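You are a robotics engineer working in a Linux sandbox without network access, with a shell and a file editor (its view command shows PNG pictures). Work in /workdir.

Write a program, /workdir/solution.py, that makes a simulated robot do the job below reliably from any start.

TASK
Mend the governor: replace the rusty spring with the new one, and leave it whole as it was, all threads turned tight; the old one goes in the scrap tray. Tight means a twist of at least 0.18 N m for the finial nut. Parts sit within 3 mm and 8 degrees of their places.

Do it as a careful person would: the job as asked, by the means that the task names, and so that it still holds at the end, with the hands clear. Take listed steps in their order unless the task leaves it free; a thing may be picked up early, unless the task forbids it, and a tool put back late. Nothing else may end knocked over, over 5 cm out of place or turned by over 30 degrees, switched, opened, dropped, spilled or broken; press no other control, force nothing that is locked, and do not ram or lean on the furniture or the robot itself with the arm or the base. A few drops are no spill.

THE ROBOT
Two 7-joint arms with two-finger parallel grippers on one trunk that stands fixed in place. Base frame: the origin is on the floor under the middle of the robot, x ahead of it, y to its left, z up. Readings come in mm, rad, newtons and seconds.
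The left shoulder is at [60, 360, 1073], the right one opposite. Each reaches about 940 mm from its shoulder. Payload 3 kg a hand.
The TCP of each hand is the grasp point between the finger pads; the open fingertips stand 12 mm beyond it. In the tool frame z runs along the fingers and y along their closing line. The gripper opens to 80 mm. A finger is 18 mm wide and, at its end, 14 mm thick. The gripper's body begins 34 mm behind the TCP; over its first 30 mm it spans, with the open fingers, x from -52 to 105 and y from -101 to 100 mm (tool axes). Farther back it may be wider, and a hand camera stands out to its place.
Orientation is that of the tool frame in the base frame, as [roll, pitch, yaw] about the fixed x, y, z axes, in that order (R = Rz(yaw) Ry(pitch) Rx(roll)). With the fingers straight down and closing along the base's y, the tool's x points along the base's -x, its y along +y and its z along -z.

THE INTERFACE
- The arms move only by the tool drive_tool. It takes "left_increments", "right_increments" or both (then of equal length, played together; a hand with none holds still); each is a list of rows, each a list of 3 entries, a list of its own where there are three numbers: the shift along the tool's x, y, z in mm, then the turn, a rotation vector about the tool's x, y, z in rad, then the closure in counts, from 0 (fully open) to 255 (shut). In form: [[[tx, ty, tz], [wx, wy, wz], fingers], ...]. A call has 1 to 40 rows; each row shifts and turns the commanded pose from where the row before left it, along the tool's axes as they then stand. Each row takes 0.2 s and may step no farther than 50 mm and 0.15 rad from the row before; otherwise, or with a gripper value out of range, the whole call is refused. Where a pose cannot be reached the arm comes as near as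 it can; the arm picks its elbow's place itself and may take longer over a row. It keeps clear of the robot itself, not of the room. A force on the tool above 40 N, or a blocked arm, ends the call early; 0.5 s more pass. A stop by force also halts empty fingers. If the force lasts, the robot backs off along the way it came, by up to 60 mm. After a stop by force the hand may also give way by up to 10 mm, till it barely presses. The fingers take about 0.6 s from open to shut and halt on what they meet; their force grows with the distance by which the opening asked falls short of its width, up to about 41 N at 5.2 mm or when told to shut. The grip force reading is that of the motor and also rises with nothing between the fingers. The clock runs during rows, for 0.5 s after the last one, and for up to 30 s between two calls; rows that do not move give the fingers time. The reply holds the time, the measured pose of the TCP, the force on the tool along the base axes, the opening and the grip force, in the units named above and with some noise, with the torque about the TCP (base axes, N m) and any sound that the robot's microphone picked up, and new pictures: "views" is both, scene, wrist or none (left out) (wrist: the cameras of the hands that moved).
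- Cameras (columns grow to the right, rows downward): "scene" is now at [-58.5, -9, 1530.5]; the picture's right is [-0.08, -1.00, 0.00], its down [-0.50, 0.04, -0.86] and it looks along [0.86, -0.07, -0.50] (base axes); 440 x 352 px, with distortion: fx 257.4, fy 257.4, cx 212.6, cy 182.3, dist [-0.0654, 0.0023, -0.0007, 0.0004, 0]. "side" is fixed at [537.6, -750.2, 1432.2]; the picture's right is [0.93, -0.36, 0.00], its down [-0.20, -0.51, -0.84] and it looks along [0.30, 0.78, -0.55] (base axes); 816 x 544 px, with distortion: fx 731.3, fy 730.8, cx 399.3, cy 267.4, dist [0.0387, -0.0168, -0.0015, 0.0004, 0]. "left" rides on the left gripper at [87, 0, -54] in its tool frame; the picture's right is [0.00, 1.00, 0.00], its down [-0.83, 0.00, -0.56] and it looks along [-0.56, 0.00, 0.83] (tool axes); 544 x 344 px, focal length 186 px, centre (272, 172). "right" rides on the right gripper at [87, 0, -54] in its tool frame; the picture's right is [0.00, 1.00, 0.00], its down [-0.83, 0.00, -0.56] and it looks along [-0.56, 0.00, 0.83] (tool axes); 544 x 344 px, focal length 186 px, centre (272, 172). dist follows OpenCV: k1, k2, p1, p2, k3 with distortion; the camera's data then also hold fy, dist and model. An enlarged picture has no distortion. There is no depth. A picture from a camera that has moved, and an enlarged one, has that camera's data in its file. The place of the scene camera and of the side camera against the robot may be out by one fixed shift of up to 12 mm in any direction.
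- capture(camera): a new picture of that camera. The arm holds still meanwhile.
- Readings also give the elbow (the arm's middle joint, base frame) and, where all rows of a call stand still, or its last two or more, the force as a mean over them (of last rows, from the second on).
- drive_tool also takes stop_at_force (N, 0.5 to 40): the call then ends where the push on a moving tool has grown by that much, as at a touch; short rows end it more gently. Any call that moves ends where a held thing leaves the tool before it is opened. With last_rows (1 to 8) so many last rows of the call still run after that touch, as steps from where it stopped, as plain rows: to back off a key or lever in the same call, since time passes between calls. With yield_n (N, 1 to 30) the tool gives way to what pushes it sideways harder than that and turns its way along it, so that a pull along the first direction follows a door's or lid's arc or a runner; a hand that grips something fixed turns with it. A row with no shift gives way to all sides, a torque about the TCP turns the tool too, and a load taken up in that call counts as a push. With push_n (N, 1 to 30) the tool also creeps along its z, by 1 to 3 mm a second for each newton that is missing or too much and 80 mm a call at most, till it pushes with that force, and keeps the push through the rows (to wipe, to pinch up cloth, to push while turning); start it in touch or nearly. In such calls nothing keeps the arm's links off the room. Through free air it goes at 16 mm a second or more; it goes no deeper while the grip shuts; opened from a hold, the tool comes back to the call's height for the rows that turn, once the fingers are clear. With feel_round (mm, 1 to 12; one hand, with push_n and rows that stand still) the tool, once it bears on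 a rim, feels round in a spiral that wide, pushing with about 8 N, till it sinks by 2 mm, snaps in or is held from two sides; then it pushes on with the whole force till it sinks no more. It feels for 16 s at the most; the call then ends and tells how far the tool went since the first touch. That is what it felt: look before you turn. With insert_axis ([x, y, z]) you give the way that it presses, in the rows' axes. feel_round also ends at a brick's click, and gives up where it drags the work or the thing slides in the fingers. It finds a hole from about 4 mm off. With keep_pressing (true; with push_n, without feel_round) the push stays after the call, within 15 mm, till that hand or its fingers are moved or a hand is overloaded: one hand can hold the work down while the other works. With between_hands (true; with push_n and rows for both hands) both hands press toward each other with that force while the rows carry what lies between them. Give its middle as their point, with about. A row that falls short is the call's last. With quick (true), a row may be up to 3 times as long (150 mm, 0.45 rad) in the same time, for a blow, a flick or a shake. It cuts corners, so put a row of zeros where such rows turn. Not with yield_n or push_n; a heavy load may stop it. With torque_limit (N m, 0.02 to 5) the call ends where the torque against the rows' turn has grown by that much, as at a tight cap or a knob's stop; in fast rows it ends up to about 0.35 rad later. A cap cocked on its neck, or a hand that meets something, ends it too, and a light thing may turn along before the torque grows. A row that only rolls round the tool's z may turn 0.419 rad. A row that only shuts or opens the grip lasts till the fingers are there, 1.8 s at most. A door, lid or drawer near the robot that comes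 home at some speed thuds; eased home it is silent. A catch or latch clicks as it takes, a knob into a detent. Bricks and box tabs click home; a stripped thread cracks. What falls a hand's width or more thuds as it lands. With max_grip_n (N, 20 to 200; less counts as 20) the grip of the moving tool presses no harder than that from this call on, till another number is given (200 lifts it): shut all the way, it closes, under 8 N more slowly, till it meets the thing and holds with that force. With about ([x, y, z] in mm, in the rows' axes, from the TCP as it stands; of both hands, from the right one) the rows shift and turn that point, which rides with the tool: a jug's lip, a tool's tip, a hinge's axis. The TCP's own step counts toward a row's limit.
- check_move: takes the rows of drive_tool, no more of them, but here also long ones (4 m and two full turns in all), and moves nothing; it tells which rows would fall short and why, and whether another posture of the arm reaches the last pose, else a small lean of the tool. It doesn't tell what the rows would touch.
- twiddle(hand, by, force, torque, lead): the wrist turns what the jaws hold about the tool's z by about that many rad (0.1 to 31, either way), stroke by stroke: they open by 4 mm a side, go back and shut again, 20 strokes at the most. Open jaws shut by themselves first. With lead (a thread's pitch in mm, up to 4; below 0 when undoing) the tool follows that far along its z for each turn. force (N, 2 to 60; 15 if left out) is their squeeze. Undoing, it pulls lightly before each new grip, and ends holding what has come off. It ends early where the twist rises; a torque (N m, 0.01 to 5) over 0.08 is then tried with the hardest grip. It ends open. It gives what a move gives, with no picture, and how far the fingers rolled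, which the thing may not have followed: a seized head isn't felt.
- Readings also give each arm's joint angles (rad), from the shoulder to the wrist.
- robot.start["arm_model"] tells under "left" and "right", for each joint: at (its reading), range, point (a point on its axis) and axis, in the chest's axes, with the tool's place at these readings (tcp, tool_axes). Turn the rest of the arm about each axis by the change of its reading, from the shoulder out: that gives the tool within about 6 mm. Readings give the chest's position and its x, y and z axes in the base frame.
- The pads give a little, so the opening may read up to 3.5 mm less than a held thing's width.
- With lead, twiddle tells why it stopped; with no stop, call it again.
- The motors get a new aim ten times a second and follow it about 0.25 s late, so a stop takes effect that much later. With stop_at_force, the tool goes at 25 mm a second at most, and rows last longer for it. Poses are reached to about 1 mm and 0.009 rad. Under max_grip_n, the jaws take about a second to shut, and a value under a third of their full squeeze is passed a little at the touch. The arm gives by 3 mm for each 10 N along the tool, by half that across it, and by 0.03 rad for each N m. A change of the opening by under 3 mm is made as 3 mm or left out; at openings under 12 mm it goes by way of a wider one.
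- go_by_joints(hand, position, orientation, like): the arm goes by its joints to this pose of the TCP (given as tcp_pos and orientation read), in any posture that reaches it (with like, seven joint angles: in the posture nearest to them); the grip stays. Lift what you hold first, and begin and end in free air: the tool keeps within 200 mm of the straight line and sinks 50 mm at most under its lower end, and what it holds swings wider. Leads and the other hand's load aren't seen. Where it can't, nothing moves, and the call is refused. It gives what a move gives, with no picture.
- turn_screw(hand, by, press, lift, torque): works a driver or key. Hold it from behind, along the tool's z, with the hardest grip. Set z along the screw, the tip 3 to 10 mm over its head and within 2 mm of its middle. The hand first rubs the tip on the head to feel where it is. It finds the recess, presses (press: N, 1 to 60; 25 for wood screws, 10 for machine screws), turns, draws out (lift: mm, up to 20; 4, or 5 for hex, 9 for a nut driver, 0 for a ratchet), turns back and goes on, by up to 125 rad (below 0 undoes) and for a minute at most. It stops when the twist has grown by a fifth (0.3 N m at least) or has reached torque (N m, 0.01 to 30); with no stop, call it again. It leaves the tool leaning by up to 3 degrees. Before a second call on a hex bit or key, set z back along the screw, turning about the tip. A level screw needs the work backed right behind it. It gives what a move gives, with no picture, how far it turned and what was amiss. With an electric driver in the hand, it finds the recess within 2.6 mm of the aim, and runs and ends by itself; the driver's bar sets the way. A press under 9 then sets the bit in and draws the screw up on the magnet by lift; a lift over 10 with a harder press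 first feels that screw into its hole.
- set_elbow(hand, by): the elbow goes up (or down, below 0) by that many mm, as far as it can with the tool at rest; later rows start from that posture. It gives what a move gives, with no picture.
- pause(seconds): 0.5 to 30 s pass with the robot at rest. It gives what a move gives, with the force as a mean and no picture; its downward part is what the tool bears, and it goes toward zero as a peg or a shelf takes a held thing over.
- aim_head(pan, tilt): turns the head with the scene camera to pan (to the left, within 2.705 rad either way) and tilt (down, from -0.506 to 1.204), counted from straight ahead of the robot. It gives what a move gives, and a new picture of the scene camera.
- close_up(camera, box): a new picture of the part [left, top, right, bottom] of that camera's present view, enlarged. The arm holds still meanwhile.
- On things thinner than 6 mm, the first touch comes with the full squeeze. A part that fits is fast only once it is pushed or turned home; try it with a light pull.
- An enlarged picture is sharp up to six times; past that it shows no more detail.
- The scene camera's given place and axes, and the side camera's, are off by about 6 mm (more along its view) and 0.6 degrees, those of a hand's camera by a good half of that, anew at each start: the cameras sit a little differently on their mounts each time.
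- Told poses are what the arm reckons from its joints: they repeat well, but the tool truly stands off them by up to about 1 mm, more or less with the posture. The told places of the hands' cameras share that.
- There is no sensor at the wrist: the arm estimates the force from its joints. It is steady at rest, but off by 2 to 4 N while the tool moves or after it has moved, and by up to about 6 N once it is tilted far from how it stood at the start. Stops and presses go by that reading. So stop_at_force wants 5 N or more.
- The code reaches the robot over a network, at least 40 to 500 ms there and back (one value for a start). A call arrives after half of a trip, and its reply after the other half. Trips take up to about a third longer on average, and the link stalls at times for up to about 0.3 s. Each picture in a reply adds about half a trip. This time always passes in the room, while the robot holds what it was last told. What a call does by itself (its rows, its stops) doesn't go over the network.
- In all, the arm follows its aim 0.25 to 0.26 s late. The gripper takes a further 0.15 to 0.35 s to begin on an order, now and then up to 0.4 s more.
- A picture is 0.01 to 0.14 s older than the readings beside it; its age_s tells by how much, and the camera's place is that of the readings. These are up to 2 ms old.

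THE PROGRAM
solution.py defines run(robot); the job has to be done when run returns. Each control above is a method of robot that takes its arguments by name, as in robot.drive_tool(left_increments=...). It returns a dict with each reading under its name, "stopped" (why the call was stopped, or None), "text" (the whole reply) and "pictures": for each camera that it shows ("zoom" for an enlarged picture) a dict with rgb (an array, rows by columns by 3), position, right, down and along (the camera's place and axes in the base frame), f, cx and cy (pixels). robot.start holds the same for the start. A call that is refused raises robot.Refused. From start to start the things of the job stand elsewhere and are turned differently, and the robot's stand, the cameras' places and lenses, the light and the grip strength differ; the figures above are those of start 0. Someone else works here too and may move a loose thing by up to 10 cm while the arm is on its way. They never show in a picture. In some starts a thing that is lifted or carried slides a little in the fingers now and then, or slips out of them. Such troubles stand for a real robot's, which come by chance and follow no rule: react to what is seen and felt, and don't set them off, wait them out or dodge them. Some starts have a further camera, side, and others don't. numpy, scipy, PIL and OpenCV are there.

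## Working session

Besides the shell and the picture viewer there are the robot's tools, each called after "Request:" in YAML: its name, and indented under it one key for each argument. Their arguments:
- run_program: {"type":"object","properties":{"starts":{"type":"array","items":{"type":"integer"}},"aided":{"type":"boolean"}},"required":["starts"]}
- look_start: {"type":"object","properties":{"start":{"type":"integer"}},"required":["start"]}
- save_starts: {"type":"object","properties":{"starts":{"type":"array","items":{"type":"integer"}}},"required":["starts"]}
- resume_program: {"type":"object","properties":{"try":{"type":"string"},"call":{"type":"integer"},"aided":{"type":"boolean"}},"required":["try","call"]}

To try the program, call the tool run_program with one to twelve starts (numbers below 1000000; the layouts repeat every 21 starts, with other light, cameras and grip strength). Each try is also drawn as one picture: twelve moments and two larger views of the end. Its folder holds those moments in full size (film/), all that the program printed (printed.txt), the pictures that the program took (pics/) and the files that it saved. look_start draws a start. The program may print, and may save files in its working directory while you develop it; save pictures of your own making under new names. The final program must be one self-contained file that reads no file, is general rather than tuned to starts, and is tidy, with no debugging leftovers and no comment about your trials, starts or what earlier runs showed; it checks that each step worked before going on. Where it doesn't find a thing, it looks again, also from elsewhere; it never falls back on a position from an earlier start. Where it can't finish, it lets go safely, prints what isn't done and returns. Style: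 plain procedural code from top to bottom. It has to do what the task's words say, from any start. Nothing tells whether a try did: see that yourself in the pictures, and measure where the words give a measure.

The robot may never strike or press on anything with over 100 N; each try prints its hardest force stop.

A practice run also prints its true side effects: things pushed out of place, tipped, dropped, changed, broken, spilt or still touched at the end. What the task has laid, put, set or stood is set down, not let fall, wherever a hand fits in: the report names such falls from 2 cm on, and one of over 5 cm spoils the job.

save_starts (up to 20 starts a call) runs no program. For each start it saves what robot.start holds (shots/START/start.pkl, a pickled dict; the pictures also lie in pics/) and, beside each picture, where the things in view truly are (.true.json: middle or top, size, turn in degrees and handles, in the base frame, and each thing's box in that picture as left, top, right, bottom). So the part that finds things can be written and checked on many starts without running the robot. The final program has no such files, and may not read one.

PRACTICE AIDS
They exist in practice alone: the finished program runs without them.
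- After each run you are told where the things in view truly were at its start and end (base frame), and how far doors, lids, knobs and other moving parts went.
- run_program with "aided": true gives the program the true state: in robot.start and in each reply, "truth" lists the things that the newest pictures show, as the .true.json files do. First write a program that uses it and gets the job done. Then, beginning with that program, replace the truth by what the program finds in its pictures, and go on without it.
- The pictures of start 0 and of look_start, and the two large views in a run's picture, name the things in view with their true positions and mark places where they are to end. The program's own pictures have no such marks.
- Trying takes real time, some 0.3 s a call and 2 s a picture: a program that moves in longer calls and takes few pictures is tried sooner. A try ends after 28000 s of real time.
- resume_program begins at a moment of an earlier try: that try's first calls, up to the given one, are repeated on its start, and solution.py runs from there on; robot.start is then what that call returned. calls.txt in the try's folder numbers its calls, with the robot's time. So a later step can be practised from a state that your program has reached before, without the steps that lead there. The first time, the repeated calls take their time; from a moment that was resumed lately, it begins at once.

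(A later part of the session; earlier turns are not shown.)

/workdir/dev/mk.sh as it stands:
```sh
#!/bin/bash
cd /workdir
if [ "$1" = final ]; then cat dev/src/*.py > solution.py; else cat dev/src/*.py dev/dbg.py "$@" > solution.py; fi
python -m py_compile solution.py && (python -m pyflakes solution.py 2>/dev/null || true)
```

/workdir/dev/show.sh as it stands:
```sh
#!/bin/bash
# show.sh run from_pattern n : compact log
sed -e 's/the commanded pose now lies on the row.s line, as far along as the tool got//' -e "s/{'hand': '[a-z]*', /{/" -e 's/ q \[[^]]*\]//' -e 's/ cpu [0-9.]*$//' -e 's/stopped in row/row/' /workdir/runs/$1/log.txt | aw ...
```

```bash
cd /workdir && dev/show.sh 095_start1010 0 170 170 | grep -v " fit[0-9]" | head -90
```

```text
 532.7 #  0  bring sleeve spindle
 532.7 #  0    find sleeve
 534.0 #  1        > set_elbow {'by': 107.44547793186916} tcp [404.6  22.5 840.1] w 39.9 F [ 0.3  0.6 -0.1] | left hand out of reach, approached as far as the arm can: ro
 534.0 #  1        travel failed to [ 389.8  380.2 1262.9] dump 1 tcp [404.6  22.5 840.1] tilt 48 head -100 w 39.9 g 0.1
 547.4 #  3        > go_by_joints {'position': [389.756, 380.224, 1262.9], 'orientation': [3.141592653589793, 0.0, 3.141592653589793], 'like': [-0.12996688948389593, -0.6
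 558.5 # 10        > set_elbow {'by': 19.312373179692713} tcp [ 448.6  -96.6 1039.8] w 39.9 F [-1.   1.4 -0.1] |  [ 191.1  288.8 1363. ]
 564.4 # 14        > set_elbow {'by': 14.043031669710444} tcp [ 448.3  -96.5 1039.6] w 39.9 F [0.1 1.6 0.7] |  [ 188.2  286.1 1364.1]
 570.6 # 18        > set_elbow {'by': 10.860393032406137} tcp [ 448.6  -96.4 1039. ] w 39.9 F [ 0.   0.5 -0.3] |  [ 189.   287.1 1364. ]
 580.4 # 24    pick sleeve
 598.4 # 33      = pick held sleeve tcp [400.9  14.3 788.9] tilt 48 head -101 w 25.1 g 39.4
 598.4 # 33    put_on_spindle sleeve
 598.4 # 33      carry
 607.1 # 38        = carry goal [ 494.1 -149.8  839.3] tcp [ 494.1 -149.8  953.9] tilt 49 head -170 w 25.1 g 39.9
 607.1 # 38      lower
 615.1 # 39          > drive_tool {'stop_at_force': 6} tcp [ 495.1 -149.8  858.4] w 25.1 F [ 0.6 -0.2  0.4] | row 34 (left hand): touch;  
 615.1 # 39        = lower -0.2
 618.2 # 42  bring head spindle
 618.2 # 42    pick head
 632.8 # 51      = pick held head tcp [499.3 -11.  821.8] tilt 0 head -140 w 23.2 g 40.2
 632.8 # 51    put_on_spindle head
 632.8 # 51      carry
 639.4 # 56        = carry goal [ 494.1 -149.8  859.3] tcp [ 494.4 -150.2  987.9] tilt 1 head -150 w 23.2 g 40.1
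 639.4 # 56      lower
 645.9 # 57          > drive_tool {'stop_at_force': 6} tcp [ 495.3 -149.7  912.7] w 23.2 F [ 1.6 -1.  -1.2] | row 27 (left hand): touch;  
 645.9 # 57        = lower 1.0
 648.7 # 60  bring nut spindle
 648.7 # 60    pick nut
 664.7 # 69      = pick held nut tcp [415.8 -59.4 783.9] tilt 0 head 159 w 25.5 g 39.3
 664.7 # 69    put_on_spindle nut
 664.7 # 69      carry
 667.7 # 71          > drive_tool {} tcp [415.3 -59.8 899.4] w 0.0 F [ 1.  -1.   0.3] | heard: thud row 6 (left hand): the held thing left the tool 
 667.7 # 71          travel failed to [ 494.1 -149.8  950. ] dump 2 tcp [415.3 -59.8 899.4] tilt 0 head 159 w 0.0 g 29.0
 669.2 # 72        = carry None tcp [415.3 -59.8 899.3] tilt 0 head 159 w 39.9 g 0.0
 669.2 # 72    find nut
 699.2 # 92    pick nut
 713.0 #101        > drive_tool {'stop_at_force': 15} tcp [414.9 -59.9 774.2] w 8.0 F [-0.6  0.3 -1.3] | row 3 (left hand): the held thing left the tool 
 714.6 #102      = pick held None tcp [415.  -60.  774.2] tilt 0 head 147 w 40.3 g 0.2
 714.6 #102    find nut
 745.9 #123    pick nut
 760.2 #132      = pick held nut tcp [414.4 -60.1 783.1] tilt 0 head 120 w 25.8 g 39.9
 760.2 #132    put_on_spindle nut
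 760.2 #132      carry
 767.0 #137        = carry goal [ 494.1 -149.8  911.3] tcp [ 494.  -149.8  948.1] tilt 1 head 100 w 25.8 g 39.3
 767.0 #137      lower
 769.4 #138          > drive_tool {'stop_at_force': 6} tcp [ 494.6 -149.4  932.6] w 25.8 F [-0.9  1.4 -0.4] | row 7 (left hand): touch;  
 769.4 #138        = lower 0.5
 769.4 #138      tighten
 825.1 #140          > twiddle {'by': 12.5, 'lead': 1.25, 'force': 22, 'torque': 0.2} tcp [ 495.  -150.   930.3] w 41.0 F [ 2.  -0.5  1.5] | fingers rolled: 12.497 stroke
 881.2 #142          > twiddle {'by': 12.5, 'lead': 1.25, 'force': 22, 'torque': 0.2} tcp [ 494.6 -150.1  928.8] w 41.0 F [ 1.6  1.4 -1. ] | fingers rolled: 12.497 stroke
 938.0 #144          > twiddle {'by': 12.5, 'lead': 1.25, 'force': 22, 'torque': 0.2} tcp [ 494.2 -149.6  926.8] w 40.3 F [0.3 1.7 0.5] | fingers rolled: 12.497 strokes: 
 955.0 #146          > twiddle {'by': 12.5, 'lead': 1.25, 'force': 22, 'torque': 0.2} tcp [ 494.8 -149.7  924.7] w 41.0 F [ 1.4 -0.1 -0.5] | fingers rolled: 0.035 strokes
 971.8 #149          > twiddle {'by': 0.6, 'lead': 1.25, 'force': 60, 'torque': 0.27999999999999997} tcp [ 495.  -149.5  925.5] w 39.9 F [ 1.6 -1.3 -0.5] | fingers rolled
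 981.0 #152          > twiddle {'by': 0.3, 'lead': 1.25, 'force': 60, 'torque': 0.2} tcp [ 494.7 -150.   925.3] w 40.7 F [ 0.9  1.1 -0.8] | fingers rolled: 0.297 strokes:
 995.7 #155          > twiddle {'by': 12.5, 'lead': 1.25, 'force': 22, 'torque': 0.2} tcp [ 494.7 -150.5  925.5] w 41.0 F [ 2.7  0.8 -0.1] | fingers rolled: 0.035 strokes
1011.0 #158          > twiddle {'by': 0.6, 'lead': 1.25, 'force': 60, 'torque': 0.27999999999999997} tcp [ 494.6 -150.7  925.4] w 40.7 F [1.4 0.9 0.1] | fingers rolled: 0
1026.4 #161          > twiddle {'by': 0.3, 'lead': 1.25, 'force': 60, 'torque': 0.2} tcp [ 494.5 -150.3  925.5] w 40.7 F [ 0.9 -1.6 -1. ] | fingers rolled: 0.0 strokes: 2
1029.0 #163        = tighten True
```

```bash
cd /workdir && cp -r dev/src dev/src_v10 && dev/mk.sh final && cp solution.py dev/final_v10.py && awk 'length>120' solution.py; diff dev/final_v9.py solution.py
```

```text
856a857,861
> def rest_pose(job):
>     shoulder = job.arm.points[0]
>     return hand_pose(shoulder + [330, 20 * np.sign(shoulder[1]), 190], 180, 0)
> 
> 
858,861c863,865
<     """Brings the hand up and back to a place before its own shoulder."""
<     side = np.sign(job.arm.points[0, 1])
<     if not travel(job, hand_pose(job.arm.points[0] + [330, 20 * side, 190], 180, 0)):
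<         move_straight(job, raised(job, tool_pose(job), job.bench + 340), 10, stop_at_force=10)
---
>     """Brings the hand back to a place before its own shoulder or, failing that, up over everything."""
>     if not travel(job, rest_pose(job)):
>         move_straight(job, raised(job, tool_pose(job), job.bench + 420), 10, stop_at_force=10)
865,869c869,875
<     """If the shoulder has turned over on the way, the arm goes to its rest and there back into its usual posture."""
<     swing, lift = reading(job, "joint angles")[:2]
<     if abs(swing) > 1.7 and lift < 0:
<         rest_arm(job)
<         usual = natural_postures(job.arm, tool_pose(job)[None])[0][0]
---
>     """If shoulder or wrist has turned over on the way, the arm rises and goes to its rest in its usual posture."""
>     swing, lift, *_, bend, _ = reading(job, "joint angles")
>     if bend > 0 and (abs(swing) < 1.7 or lift > 0):
>         return
>     rest_arm(job)
>     rest = rest_pose(job)
>     if tool_pose(job)[2, 3] > job.bench + SPINDLE_TIP + 30:
871,872c877,879
<             call(job, "go_by_joints", hand=job.hand, position=reading(job, "tcp_pos").tolist(),
<                  orientation=reading(job, "orientation").tolist(), like=usual.tolist())
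---
>             call(job, "go_by_joints", hand=job.hand, position=rest[:3, 3].tolist(),
>                  orientation=Rotation.from_matrix(rest[:3, :3]).as_euler("xyz").tolist(),
>                  like=natural_postures(job.arm, rest[None])[0][0].tolist())
986a994
>         unwind(job)
1220a1229,1234
> def swung(pose, forward, run, climb, swing):
>     """The hand's pose moved forward and up, its fingers swung forward."""
>     place = pose[:3, 3]
>     return pose_at(place + run * forward + climb * UP, swing * np.cross(forward, UP)) @ shifted(pose, -place)
> 
> 
1222c1236
<     """Yields the shut hand's first and last pose for a push, and whether it is a flick.
---
>     """Yields the poses of the shut hand, one for each row, for a push or a flick.
1224,1225c1238,1239
<     Where the hand can't follow a part that rolls to a better place, a short, rising flick sets it
<     rolling, if need be with a swing of the wrist.
---
>     Where the hand can't follow a part that rolls to a better place, it swings back from the wrist
>     as far as there is room, and sets the part rolling with a short, rising flick.
1231c1245
<     flicks = sorted(product(range(15, 24), (0, 0.05, 0.13)), key=lambda flick: 60 * flick[1] - flick[0])
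---
>     flicks = [*product((18, 17, 16, 15), (0, 0.05)), (18, 0.13), (15, 0.13)]
1238,1239c1252
<         ends = [pose_at(start[:3, 3] + run * forward + climb * UP, swing * np.cross(forward, UP))
<                 @ shifted(start, -start[:3, 3]) for start in starts]
---
>         ends = [swung(start, forward, run, climb, swing) for start in starts]
1241,1242c1254,1258
<             if all(ranked(job, [pose], 0, things, 30) for pose in way(starts[i], ends[i], 15)):
<                 yield starts[i], ends[i], climb > 0
---
>             start, end = starts[i], ends[i]
>             if all(ranked(job, [pose], 0, things, 30) for pose in way(start, end, 15)):
>                 backswings = [swung(start, forward, -back, 4.5 + back / 4, -back / 165) for back in (18, 15, 12, 9)]
>                 run_up = [pose for pose in backswings if ranked(job, [pose], 0, things, 30)][:1]
>                 yield [*run_up, start, end] if climb else way(start, end, 6)
1377,1381c1393,1397
<         for start, end, flick in islice(pushes(job, name), 6):
<             if travel(job, shifted(start, 30 * UP), start):
<                 if not move_straight(job, start, 4, stop_at_force=8):
<                     drive(job, rows_along(job, [start, end] if flick else way(start, end, 6)))
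<                 move_straight(job, shifted(tool_pose(job), 30 * UP + 0.1 * (start - end)[:3, 3]))
---
>         for poses in islice(pushes(job, name), 6):
>             if travel(job, shifted(poses[0], 30 * UP), poses[0]):
>                 if not move_straight(job, poses[0], 4, stop_at_force=8):
>                     drive(job, rows_along(job, poses))
>                 move_straight(job, shifted(tool_pose(job), 30 * UP + 0.1 * (poses[0] - poses[-1])[:3, 3]))
1471a1488
>     unwind(job)
```

Request:
run_program:
  starts: [1012,1013,1014,1015,1016,1017,1018,1019,1020,1029,1031,1050]
  aided: false

```text
start 1012: the program ran to its end; ended at 892 s after 327 calls; force stops 0; side effects: none; picture: runs/096_start1012/film.png
truly, at the start (base frame, mm): spring middle [656.0, -108.0, 754.0], turned 171.0 degrees; governor sleeve middle [750.0, -5.0, 850.0], turned -90.0 degrees; three-ball governor head middle [755.0, -5.0, 886.0], turned -90.0 degrees; finial nut middle [750.0, -5.0, 925.0], turned -90.0 degrees; rusty spring middle [750.0, -5.0, 826.0], turned -90.0 degrees; scrap tray top [685.0, 145.0, 744.0], turned -90.0 degrees
truly, at the end (base frame, mm): spring middle [750.0, -4.0, 826.0], turned 170.0 degrees; governor sleeve middle [750.0, -4.0, 850.0], turned 49.0 degrees; three-ball governor head middle [755.0, -5.0, 886.0], turned -90.0 degrees; finial nut middle [750.0, -5.0, 925.0], turned 177.0 degrees; rusty spring middle [683.0, 135.0, 758.0], turned -67.0 degrees; scrap tray top [685.0, 145.0, 744.0], turned -90.0 degrees
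truly, parts that move: brown card box right front ear turns from 90 (shut) to 0 (open) degrees: -0 at the start, -0 to -0 on the way, -0 at the end; brown card box right side turns from 90 (shut) to 0 (open) degrees: 0 at the start, 0 to 0 on the way, 0 at the end; brown card box right back ear turns from 90 (shut) to 0 (open) degrees: 0 at the start, 0 to 0 on the way, 0 at the end; brown card box front wall turns from 90 (shut) to 0 (open) degrees: -0 at the start, -0 to -0 on the way, -0 at the end; brown card box wall top turns from 90 (shut) to 0 (open) degrees: -0 at the start, -0 to -0 on the way, -0 at the end; brown card box right lid wing turns from 90 (shut) to 0 (open) degrees: 0 at the start, 0 to 0 on the way, 0 at the end; brown card box inner wall turns from 90 (shut) to 0 (open) degrees: 0 at the start, 0 to 0 on the way, 0 at the end
The governor is mended.

start 1013: the program ran to its end; ended at 775 s after 267 calls; force stops 0; side effects: none; picture: runs/096_start1013/film.png
truly, at the start (base frame, mm): spring middle [463.0, -26.0, 754.0], turned -175.0 degrees; governor sleeve middle [545.0, -200.0, 850.0], turned -180.0 degrees; three-ball governor head middle [545.0, -205.0, 886.0], turned -180.0 degrees; finial nut middle [545.0, -200.0, 925.0], turned -180.0 degrees; rusty spring middle [545.0, -200.0, 826.0], turned -180.0 degrees; scrap tray top [695.0, -135.0, 744.0], turned -180.0 degrees; leaflet middle [556.0, -454.0, 873.0], turned -178.0 degrees; peg board middle [390.0, -165.0, 750.0], turned -180.0 degrees
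truly, at the end (base frame, mm): spring middle [545.0, -200.0, 826.0], turned 178.0 degrees; governor sleeve middle [545.0, -200.0, 850.0], turned 169.0 degrees; three-ball governor head middle [545.0, -205.0, 886.0], turned 179.0 degrees; finial nut middle [545.0, -200.0, 925.0], turned -67.0 degrees; rusty spring middle [689.0, -134.0, 758.0], turned -43.0 degrees; scrap tray top [695.0, -135.0, 744.0], turned -180.0 degrees
truly, parts that move: brown card box right side turns from 90 (shut) to 0 (open) degrees: 0 at the start, 0 to 0 on the way, 0 at the end; brown card box right back ear turns from 90 (shut) to 0 (open) degrees: 0 at the start, 0 to 0 on the way, 0 at the end; brown card box right front ear turns from 90 (shut) to 0 (open) degrees: -0 at the start, -0 to -0 on the way, -0 at the end; brown card box inner wall turns from 90 (shut) to 0 (open) degrees: 0 at the start, 0 to 0 on the way, 0 at the end; brown card box right lid wing turns from 90 (shut) to 0 (open) degrees: 0 at the start, 0 to 0 on the way, 0 at the end
The governor is mended.

start 1014: the program ran to its end; ended at 791 s after 269 calls; force stops 0; side effects: none; picture: runs/096_start1014/film.png
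truly, at the start (base frame, mm): spring middle [473.0, 2.0, 754.0], turned -69.0 degrees; governor sleeve middle [545.0, -50.0, 850.0], turned -180.0 degrees; three-ball governor head middle [545.0, -55.0, 886.0], turned -180.0 degrees; finial nut middle [545.0, -50.0, 925.0], turned -180.0 degrees; rusty spring middle [545.0, -50.0, 826.0], turned -180.0 degrees; scrap tray top [695.0, 15.0, 744.0], turned -180.0 degrees; leaflet middle [546.0, -267.0, 873.0], turned -179.0 degrees; bronze injector middle [814.0, -154.0, 749.0], turned -168.0 degrees; red handwheel middle [810.0, -75.0, 749.0], turned -180.0 degrees
truly, at the end (base frame, mm): spring middle [545.0, -50.0, 826.0], turned -91.0 degrees; governor sleeve middle [545.0, -50.0, 850.0], turned -40.0 degrees; three-ball governor head middle [545.0, -55.0, 886.0], turned 180.0 degrees; finial nut middle [545.0, -50.0, 925.0], turned -174.0 degrees; rusty spring middle [687.0, 14.0, 758.0], turned -36.0 degrees; scrap tray top [695.0, 15.0, 744.0], turned -180.0 degrees
truly, parts that move: brown card box right side turns from 90 (shut) to 0 (open) degrees: 0 at the start, 0 to 0 on the way, 0 at the end; brown card box right back ear turns from 90 (shut) to 0 (open) degrees: 0 at the start, 0 to 0 on the way, 0 at the end; brown card box right front ear turns from 90 (shut) to 0 (open) degrees: -0 at the start, -0 to -0 on the way, -0 at the end; brown card box right lid wing turns from 90 (shut) to 0 (open) degrees: 0 at the start, 0 to 0 on the way, 0 at the end; brown card box inner wall turns from 90 (shut) to 0 (open) degrees: 0 at the start, 0 to 0 on the way, 0 at the end
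The governor is mended.

start 1015: the program ran to its end; ended at 769 s after 265 calls; force stops 0; side effects: none; picture: runs/096_start1015/film.png
truly, at the start (base frame, mm): spring middle [633.0, -200.0, 754.0], turned 123.0 degrees; governor sleeve middle [545.0, -100.0, 850.0], turned -180.0 degrees; three-ball governor head middle [545.0, -105.0, 886.0], turned -180.0 degrees; finial nut middle [545.0, -100.0, 925.0], turned -180.0 degrees; rusty spring middle [545.0, -100.0, 826.0], turned -180.0 degrees; scrap tray top [695.0, -35.0, 744.0], turned -180.0 degrees; leaflet middle [550.0, -414.0, 873.0], turned -176.0 degrees
truly, at the end (base frame, mm): spring middle [545.0, -100.0, 826.0], turned 133.0 degrees; governor sleeve middle [545.0, -100.0, 850.0], turned -89.0 degrees; three-ball governor head middle [545.0, -105.0, 886.0], turned 179.0 degrees; finial nut middle [545.0, -100.0, 925.0], turned 2.0 degrees; rusty spring middle [691.0, -42.0, 758.0], turned 177.0 degrees; scrap tray top [695.0, -35.0, 744.0], turned 180.0 degrees
truly, parts that move: brown card box right side turns from 90 (shut) to 0 (open) degrees: 0 at the start, 0 to 0 on the way, 0 at the end; brown card box right back ear turns from 90 (shut) to 0 (open) degrees: 0 at the start, 0 to 0 on the way, 0 at the end; brown card box right front ear turns from 90 (shut) to 0 (open) degrees: -0 at the start, -0 to -0 on the way, -0 at the end; brown card box right lid wing turns from 90 (shut) to 0 (open) degrees: 0 at the start, 0 to 0 on the way, 0 at the end
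The governor is mended.

start 1016: the program ran to its end; ended at 845 s after 269 calls; force stops 0; side effects: none; picture: runs/096_start1016/film.png
truly, at the start (base frame, mm): spring middle [695.0, -99.0, 754.0], turned -64.0 degrees; governor sleeve middle [750.0, -5.0, 850.0], turned -90.0 degrees; three-ball governor head middle [755.0, -5.0, 886.0], turned -90.0 degrees; finial nut middle [750.0, -5.0, 925.0], turned -90.0 degrees; rusty spring middle [750.0, -5.0, 826.0], turned -90.0 degrees; scrap tray top [685.0, 145.0, 744.0], turned -90.0 degrees; pressure gauge middle [600.0, 264.0, 749.0], turned -82.0 degrees; brown card box right front ear middle [630.0, 352.0, 741.0], turned to -0.0 degrees (shut 90.0, open 0.0); steam whistle middle [691.0, 264.0, 749.0], turned -100.0 degrees; brown card box right side middle [720.0, 352.0, 741.0], turned to 0.0 degrees (shut 90.0, open 0.0); brown card box inner wall middle [583.0, 465.0, 741.0], turned to 0.0 degrees (shut 90.0, open 0.0); brown card box wall top middle [607.0, 465.0, 741.0], turned to -0.0 degrees (shut 90.0, open 0.0); scrap tray middle [685.0, 145.0, 752.0], turned -90.0 degrees; brown card box front wall middle [632.0, 465.0, 741.0], turned to -0.0 degrees (shut 90.0, open 0.0)
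truly, at the end (base frame, mm): spring middle [750.0, -5.0, 826.0], turned -13.0 degrees; governor sleeve middle [750.0, -5.0, 850.0], turned 72.0 degrees; three-ball governor head middle [755.0, -5.0, 886.0], turned -90.0 degrees; finial nut middle [750.0, -5.0, 925.0], turned 114.0 degrees; rusty spring middle [681.0, 143.0, 758.0], turned -63.0 degrees; scrap tray top [685.0, 145.0, 744.0], turned -90.0 degrees
truly, parts that move: brown card box right front ear turns from 90 (shut) to 0 (open) degrees: -0 at the start, -0 to -0 on the way, -0 at the end; brown card box right side turns from 90 (shut) to 0 (open) degrees: 0 at the start, 0 to 0 on the way, 0 at the end; brown card box inner wall turns from 90 (shut) to 0 (open) degrees: 0 at the start, 0 to 0 on the way, 0 at the end; brown card box wall top turns from 90 (shut) to 0 (open) degrees: -0 at the start, -0 to -0 on the way, -0 at the end; brown card box front wall turns from 90 (shut) to 0 (open) degrees: -0 at the start, -0 to -0 on the way, -0 at the end; brown card box right back ear turns from 90 (shut) to 0 (open) degrees: 0 at the start, 0 to 0 on the way, 0 at the end; brown card box right lid wing turns from 90 (shut) to 0 (open) degrees: 0 at the start, 0 to 0 on the way, 0 at the end
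The governor is mended.

start 1017: the program ran to its end; ended at 778 s after 269 calls; force stops 0; side effects: none; picture: runs/096_start1017/film.png
truly, at the start (base frame, mm): spring middle [777.0, 4.0, 754.0], turned -65.0 degrees; governor sleeve middle [750.0, -105.0, 850.0], turned -90.0 degrees; three-ball governor head middle [755.0, -105.0, 886.0], turned -90.0 degrees; finial nut middle [750.0, -105.0, 925.0], turned -90.0 degrees; rusty spring middle [750.0, -105.0, 826.0], turned -90.0 degrees; scrap tray top [614.0, -129.0, 744.0], turned -6.0 degrees; peg board middle [715.0, -260.0, 750.0], turned -90.0 degrees
truly, at the end (base frame, mm): spring middle [750.0, -106.0, 826.0], turned -66.0 degrees; governor sleeve middle [750.0, -106.0, 850.0], turned -85.0 degrees; three-ball governor head middle [756.0, -105.0, 886.0], turned -91.0 degrees; finial nut middle [750.0, -105.0, 925.0], turned -166.0 degrees; rusty spring middle [613.0, -136.0, 758.0], turned 101.0 degrees; scrap tray top [614.0, -129.0, 744.0], turned -6.0 degrees
truly, parts that move: brown card box right side turns from 90 (shut) to 0 (open) degrees: 0 at the start, 0 to 0 on the way, 0 at the end; brown card box right back ear turns from 90 (shut) to 0 (open) degrees: 0 at the start, 0 to 0 on the way, 0 at the end; brown card box right front ear turns from 90 (shut) to 0 (open) degrees: -0 at the start, -0 to -0 on the way, -0 at the end; brown card box wall top turns from 90 (shut) to 0 (open) degrees: -0 at the start, -0 to -0 on the way, -0 at the end; brown card box right lid wing turns from 90 (shut) to 0 (open) degrees: 0 at the start, 0 to 0 on the way, 0 at the end
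The governor is mended.

start 1018: the program ran to its end; ended at 1363 s after 324 calls; force stops 0; side effects: none; picture: runs/096_start1018/film.png
truly, at the start (base frame, mm): spring middle [459.0, -171.0, 754.0], turned -156.0 degrees; governor sleeve middle [545.0, -100.0, 850.0], turned -180.0 degrees; three-ball governor head middle [545.0, -105.0, 886.0], turned -180.0 degrees; finial nut middle [545.0, -100.0, 925.0], turned -180.0 degrees; rusty spring middle [545.0, -100.0, 826.0], turned -180.0 degrees; scrap tray top [577.0, 3.0, 744.0], turned -95.0 degrees; leaflet middle [546.0, -339.0, 873.0], turned -178.0 degrees; pressure gauge middle [814.0, 50.0, 749.0], turned -172.0 degrees; scrap tray middle [577.0, 3.0, 752.0], turned -95.0 degrees; steam whistle middle [814.0, -40.0, 749.0], turned 170.0 degrees
truly, at the end (base frame, mm): spring middle [545.0, -100.0, 826.0], turned -108.0 degrees; governor sleeve middle [545.0, -100.0, 850.0], turned -81.0 degrees; three-ball governor head middle [545.0, -105.0, 886.0], turned 179.0 degrees; finial nut middle [545.0, -100.0, 925.0], turned -20.0 degrees; rusty spring middle [574.0, 7.0, 758.0], turned -90.0 degrees; scrap tray top [577.0, 3.0, 744.0], turned -95.0 degrees
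truly, parts that move: brown card box right side turns from 90 (shut) to 0 (open) degrees: 0 at the start, 0 to 0 on the way, 0 at the end; brown card box right back ear turns from 90 (shut) to 0 (open) degrees: 0 at the start, 0 to 0 on the way, 0 at the end; brown card box right front ear turns from 90 (shut) to 0 (open) degrees: -0 at the start, -0 to -0 on the way, -0 at the end; brown card box right lid wing turns from 90 (shut) to 0 (open) degrees: 0 at the start, 0 to 0 on the way, 0 at the end; brown card box front wall turns from 90 (shut) to 0 (open) degrees: -0 at the start, -0 to -0 on the way, -0 at the end; brown card box wall top turns from 90 (shut) to 0 (open) degrees: -0 at the start, -0 to -0 on the way, -0 at the end; brown card box inner wall turns from 90 (shut) to 0 (open) degrees: 0 at the start, 0 to 0 on the way, 0 at the end
The governor is mended.

start 1019: the program ran to its end; ended at 892 s after 314 calls; force stops 0; side effects: none; picture: runs/096_start1019/film.png
truly, at the start (base frame, mm): spring middle [245.0, -103.0, 754.0], turned 144.0 degrees; governor sleeve middle [445.0, -200.0, 850.0], turned -180.0 degrees; three-ball governor head middle [445.0, -205.0, 886.0], turned -180.0 degrees; finial nut middle [445.0, -200.0, 925.0], turned -180.0 degrees; rusty spring middle [445.0, -200.0, 826.0], turned -180.0 degrees; scrap tray top [402.0, -85.0, 744.0], turned 6.0 degrees; leaflet middle [446.0, -492.0, 873.0], turned -178.0 degrees
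truly, at the end (base frame, mm): spring middle [445.0, -200.0, 826.0], turned -162.0 degrees; governor sleeve middle [445.0, -200.0, 850.0], turned -70.0 degrees; three-ball governor head middle [445.0, -205.0, 886.0], turned 180.0 degrees; finial nut middle [445.0, -200.0, 925.0], turned -40.0 degrees; rusty spring middle [406.0, -81.0, 758.0], turned 32.0 degrees; scrap tray top [402.0, -85.0, 744.0], turned 6.0 degrees
truly, parts that move: brown card box right side turns from 90 (shut) to 0 (open) degrees: 0 at the start, 0 to 0 on the way, 0 at the end; brown card box right back ear turns from 90 (shut) to 0 (open) degrees: 0 at the start, 0 to 0 on the way, 0 at the end; brown card box right front ear turns from 90 (shut) to 0 (open) degrees: -0 at the start, -0 to -0 on the way, -0 at the end; brown card box inner wall turns from 90 (shut) to 0 (open) degrees: 0 at the start, 0 to 0 on the way, 0 at the end; brown card box right lid wing turns from 90 (shut) to 0 (open) degrees: 0 at the start, 0 to 0 on the way, 0 at the end; brown card box front wall turns from 90 (shut) to 0 (open) degrees: -0 at the start, -0 to -0 on the way, -0 at the end
The governor is mended.

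start 1020: the program ran to its end; ended at 839 s after 273 calls; force stops 0; side effects: none; picture: runs/096_start1020/film.png
truly, at the start (base frame, mm): spring middle [681.0, -125.0, 762.0], turned -176.0 degrees; governor sleeve middle [750.0, -5.0, 850.0], turned -90.0 degrees; three-ball governor head middle [755.0, -5.0, 886.0], turned -90.0 degrees; finial nut middle [750.0, -5.0, 925.0], turned -90.0 degrees; rusty spring middle [750.0, -5.0, 826.0], turned -90.0 degrees; scrap tray top [685.0, 145.0, 744.0], turned -90.0 degrees; pressure gauge middle [600.0, 264.0, 749.0], turned -82.0 degrees
truly, at the end (base frame, mm): spring middle [750.0, -5.0, 826.0], turned 158.0 degrees; governor sleeve middle [749.0, -5.0, 850.0], turned 44.0 degrees; three-ball governor head middle [755.0, -5.0, 886.0], turned -91.0 degrees; finial nut middle [750.0, -5.0, 925.0], turned 44.0 degrees; rusty spring middle [682.0, 141.0, 758.0], turned -142.0 degrees; scrap tray top [685.0, 145.0, 744.0], turned -90.0 degrees
truly, parts that move: brown card box right side turns from 90 (shut) to 0 (open) degrees: 0 at the start, 0 to 0 on the way, 0 at the end; brown card box right back ear turns from 90 (shut) to 0 (open) degrees: 0 at the start, 0 to 0 on the way, 0 at the end; brown card box right front ear turns from 90 (shut) to 0 (open) degrees: -0 at the start, -0 to -0 on the way, -0 at the end; brown card box right lid wing turns from 90 (shut) to 0 (open) degrees: 0 at the start, 0 to 0 on the way, 0 at the end; brown card box front wall turns from 90 (shut) to 0 (open) degrees: -0 at the start, -0 to -0 on the way, -0 at the end
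The governor is mended.

start 1029: the program ran to its end; ended at 1111 s after 341 calls; force stops 0; side effects: none; picture: runs/096_start1029/film.png
truly, at the start (base frame, mm): spring middle [866.0, -129.0, 751.0], turned -88.0 degrees; governor sleeve middle [800.0, -155.0, 850.0], turned -90.0 degrees; three-ball governor head middle [805.0, -155.0, 886.0], turned -90.0 degrees; finial nut middle [800.0, -155.0, 925.0], turned -90.0 degrees; rusty spring middle [800.0, -155.0, 826.0], turned -90.0 degrees; scrap tray top [735.0, -5.0, 744.0], turned -90.0 degrees; pressure gauge middle [650.0, 114.0, 749.0], turned -82.0 degrees; brown card box right front ear middle [680.0, 202.0, 741.0], turned to -0.0 degrees (shut 90.0, open 0.0); steam whistle middle [741.0, 113.0, 749.0], turned -100.0 degrees
truly, at the end (base frame, mm): 
truly, parts that move: brown card box right front ear turns from 90 (shut) to 0 (open) degrees: -0 at the start, -0 to -0 on the way, -0 at the end; brown card box right side turns from 90 (shut) to 0 (open) degrees: 0 at the start, 0 to 0 on the way, 0 at the end; brown card box right back ear turns from 90 (shut) to 0 (open) degrees: 0 at the start, 0 to 0 on the way, 0 at the end; brown card box front wall turns from 90 (shut) to 0 (open) degrees: -0 at the start, -0 to -0 on the way, -0 at the end; brown card box right lid wing turns from 90 (shut) to 0 (open) degrees: 0 at the start, 0 to 0 on the way, 0 at the end
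The sleeve is not in the fingers.
Stopped: neither hand finds a way to the sleeve. Not done: sleeve to the spindle, head to the spindle, nut to the spindle

start 1031: the program ran to its end; ended at 824 s after 297 calls; force stops 0; side effects: none; picture: runs/096_start1031/film.png
truly, at the start (base frame, mm): spring middle [413.0, -196.0, 754.0], turned 47.0 degrees; governor sleeve middle [495.0, -150.0, 850.0], turned -180.0 degrees; three-ball governor head middle [495.0, -155.0, 886.0], turned -180.0 degrees; finial nut middle [495.0, -150.0, 925.0], turned -180.0 degrees; rusty spring middle [495.0, -150.0, 826.0], turned -180.0 degrees; scrap tray top [645.0, -85.0, 744.0], turned -180.0 degrees; leaflet middle [502.0, -423.0, 873.0], turned -177.0 degrees
truly, at the end (base frame, mm): spring middle [495.0, -150.0, 826.0], turned -44.0 degrees; governor sleeve middle [495.0, -149.0, 850.0], turned -159.0 degrees; three-ball governor head middle [495.0, -155.0, 886.0], turned 179.0 degrees; finial nut middle [495.0, -150.0, 925.0], turned -81.0 degrees; rusty spring middle [637.0, -77.0, 758.0], turned -175.0 degrees; scrap tray top [645.0, -85.0, 744.0], turned -180.0 degrees
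truly, parts that move: brown card box right side turns from 90 (shut) to 0 (open) degrees: 0 at the start, 0 to 0 on the way, 0 at the end; brown card box right back ear turns from 90 (shut) to 0 (open) degrees: 0 at the start, 0 to 0 on the way, 0 at the end; brown card box right front ear turns from 90 (shut) to 0 (open) degrees: -0 at the start, -0 to -0 on the way, -0 at the end; brown card box right lid wing turns from 90 (shut) to 0 (open) degrees: 0 at the start, 0 to 0 on the way, 0 at the end
The governor is mended.

start 1050: the program ran to its end; ended at 966 s after 334 calls; force stops 0; side effects: none; picture: runs/096_start1050/film.png
truly, at the start (base frame, mm): spring middle [866.0, -128.0, 751.0], turned -88.0 degrees; governor sleeve middle [800.0, -155.0, 850.0], turned -90.0 degrees; three-ball governor head middle [805.0, -155.0, 886.0], turned -90.0 degrees; finial nut middle [800.0, -155.0, 925.0], turned -90.0 degrees; rusty spring middle [800.0, -155.0, 826.0], turned -90.0 degrees; scrap tray top [735.0, -5.0, 744.0], turned -90.0 degrees; pressure gauge middle [650.0, 114.0, 749.0], turned -82.0 degrees; brown card box right front ear middle [680.0, 202.0, 741.0], turned to -0.0 degrees (shut 90.0, open 0.0); steam whistle middle [741.0, 114.0, 749.0], turned -100.0 degrees; scrap tray middle [735.0, -5.0, 752.0], turned -90.0 degrees
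truly, at the end (base frame, mm): spring middle [800.0, -155.0, 826.0], turned -128.0 degrees; governor sleeve middle [800.0, -155.0, 850.0], turned -159.0 degrees; three-ball governor head middle [805.0, -156.0, 886.0], turned -91.0 degrees; finial nut middle [800.0, -155.0, 925.0], turned 102.0 degrees; rusty spring middle [731.0, -2.0, 758.0], turned 122.0 degrees; scrap tray top [735.0, -5.0, 744.0], turned -90.0 degrees
truly, parts that move: brown card box right front ear turns from 90 (shut) to 0 (open) degrees: -0 at the start, -0 to -0 on the way, -0 at the end; brown card box right side turns from 90 (shut) to 0 (open) degrees: 0 at the start, 0 to 0 on the way, 0 at the end; brown card box right back ear turns from 90 (shut) to 0 (open) degrees: 0 at the start, 0 to 0 on the way, 0 at the end; brown card box wall top turns from 90 (shut) to 0 (open) degrees: -0 at the start, -0 to -0 on the way, -0 at the end; brown card box right lid wing turns from 90 (shut) to 0 (open) degrees: 0 at the start, 0 to 0 on the way, 0 at the end; brown card box front wall turns from 90 (shut) to 0 (open) degrees: -0 at the start, -0 to -0 on the way, -0 at the end; brown card box inner wall turns from 90 (shut) to 0 (open) degrees: 0 at the start, 0 to 0 on the way, 0 at the end
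The governor is mended.
```

View /workdir/runs/096_start1029/film.png

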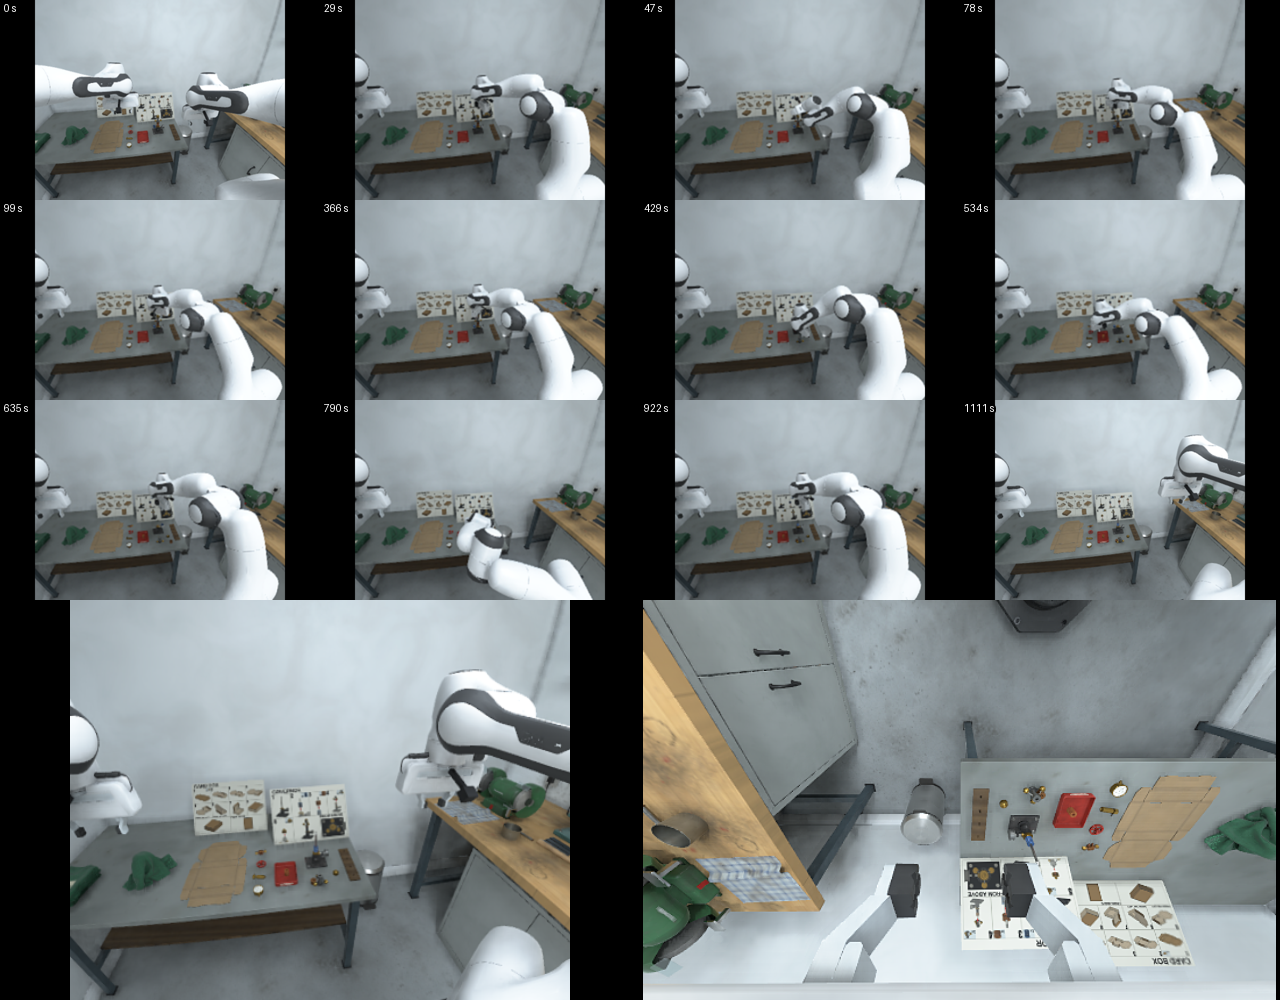

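```bash
cd /workdir; awk 'NR>=235{printf "%s %s %s;", $1,$2,$4}' runs/096_start1029/calls.txt; echo; ls runs/096_start1029/pics/*.png | tail -32 | xargs -n1 basename | tr '\n' ' '; echo; awk '{d=$2-p; p=$2; if (d>20) printf "%s %s %s (%.0f); ", $1,$2,$4,d}' runs/096_start1018/calls.txt; cat dev/tile.py | head -20
```

```text
235 782.4 drive_tool;236 788.6 drive_tool;237 790.2 drive_tool;238 799.0 drive_tool;239 800.6 drive_tool;240 802.2 drive_tool;241 804.2 drive_tool;242 804.7 close_up;243 806.6 drive_tool;244 809.2 set_elbow;245 809.8 check_move;246 811.0 drive_tool;247 813.6 drive_tool;248 815.0 drive_tool;249 815.6 close_up;250 817.1 drive_tool;251 820.0 drive_tool;252 821.6 drive_tool;253 823.8 drive_tool;254 824.7 check_move;255 827.0 drive_tool;256 830.6 drive_tool;257 832.2 drive_tool;258 832.9 check_move;259 836.1 drive_tool;260 836.6 close_up;261 837.6 check_move;262 843.0 drive_tool;263 843.5 close_up;264 844.5 check_move;265 846.7 drive_tool;266 847.2 capture;267 848.0 check_move;268 851.6 drive_tool;269 852.0 capture;270 852.9 check_move;271 856.4 drive_tool;272 857.0 capture;273 857.8 check_move;274 861.5 drive_tool;275 862.0 capture;276 863.1 check_move;277 866.4 drive_tool;278 866.9 close_up;279 867.9 check_move;280 875.5 drive_tool;281 876.0 close_up;282 907.9 set_elbow;283 908.5 check_move;284 911.8 drive_tool;285 912.2 capture;286 913.0 check_move;287 916.8 drive_tool;288 917.3 capture;289 918.1 check_move;290 921.7 drive_tool;291 922.2 capture;292 922.9 check_move;293 926.6 drive_tool;294 927.1 capture;295 928.3 check_move;296 931.6 drive_tool;297 932.1 close_up;298 933.0 check_move;299 940.6 drive_tool;300 941.2 close_up;301 973.0 set_elbow;302 973.6 check_move;303 976.8 drive_tool;304 977.4 capture;305 978.2 check_move;306 982.0 drive_tool;307 982.4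 capture;308 983.2 check_move;309 986.9 drive_tool;310 987.3 capture;311 988.2 check_move;312 991.8 drive_tool;313 992.4 capture;314 993.7 check_move;315 996.9 drive_tool;316 997.4 close_up;317 998.4 check_move;318 1006.0 drive_tool;319 1006.5 close_up;320 1038.4 set_elbow;321 1039.0 check_move;322 1042.3 drive_tool;323 1042.9 capture;324 1043.7 check_move;325 1047.4 drive_tool;326 1048.0 capture;327 1048.8 check_move;328 1052.3 drive_tool;329 1052.8 capture;330 1053.6 check_move;331 1057.2 drive_tool;332 1057.7 capture;333 1058.8 check_move;334 1062.0 drive_tool;335 1062.6 close_up;336 1063.7 check_move;337 1071.3 drive_tool;338 1071.8 close_up;339 1103.7 set_elbow;340 1104.3 check_move;341 1111.1 drive_tool;
244_zoom.png 247_zoom.png 253_zoom.png 262_zoom.png 274_zoom.png 281_zoom.png 293_zoom.png 296_zoom.png 299_right.png 302_right.png 305_right.png 308_right.png 311_zoom.png 314_zoom.png 319_right.png 322_right.png 325_right.png 329_right.png 332_zoom.png 335_zoom.png 340_right.png 343_right.png 346_right.png 349_right.png 352_zoom.png 355_zoom.png 360_right.png 363_right.png 366_right.png 369_right.png 372_zoom.png 375_zoom.png 
60 150.4 twiddle (70); 62 218.8 twiddle (65); 64 284.3 twiddle (65); 66 352.2 twiddle (67); 68 427.3 twiddle (74); 83 516.3 twiddle (73); 85 591.5 twiddle (74); 87 667.1 twiddle (75); 89 742.6 twiddle (75); 91 805.9 twiddle (62); 280 1183.3 twiddle (42); 282 1240.1 twiddle (52); 284 1290.2 twiddle (49); import sys, numpy as np, cv2
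out=sys.argv[1]; nc=int(sys.argv[2]); sc=float(sys.argv[3]); fs=sys.argv[4:]
ims=[]
for f in fs:
    im=cv2.imread(f)
    if sc!=1: im=cv2.resize(im,None,fx=sc,fy=sc,interpolation=cv2.INTER_AREA if sc<1 else cv2.INTER_CUBIC)
    p=f.split('/'); cv2.putText(im,(p[1] if len(p)>2 else '')+' '+p[-1][:-4],(3,14),0,0.45,(0,0,255),1)
    ims.append(im)
H=max(i.shape[0] for i in ims); W=max(i.shape[1] for i in ims)
ims=[cv2.copyMakeBorder(i,0,H-i.shape[0],0,W-i.shape[1],0) for i in ims]
while len(ims)%nc: ims.append(np.zeros_like(ims[0]))
cv2.imwrite(out,np.vstack([np.hstack(ims[i:i+nc]) for i in range(0,len(ims),nc)]))
```

```bash
cd /workdir && cmp solution.py dev/final_v10.py && echo same && wc -l solution.py && ls runs/096_start1029/ && ls runs/096_start1029/pics | tail -30 && cat runs/096_start1029/printed.txt | tail -40; grep -n "open(\|pickle\|truth\|imwrite\|\.save" solution.py
```

```text
same
1654 solution.py
calls.txt
film
film.png
pics
printed.txt
solution.py
329_right.json
329_right.png
332_zoom.json
332_zoom.png
335_zoom.json
335_zoom.png
340_right.json
340_right.png
343_right.json
343_right.png
346_right.json
346_right.png
349_right.json
349_right.png
352_zoom.json
352_zoom.png
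355_zoom.json
355_zoom.png
360_right.json
360_right.png
363_right.json
363_right.png
366_right.json
366_right.png
369_right.json
369_right.png
372_zoom.json
372_zoom.png
375_zoom.json
375_zoom.png
The sleeve is not in the fingers.
Stopped: neither hand finds a way to the sleeve. Not done: sleeve to the spindle, head to the spindle, nut to the spindle
```

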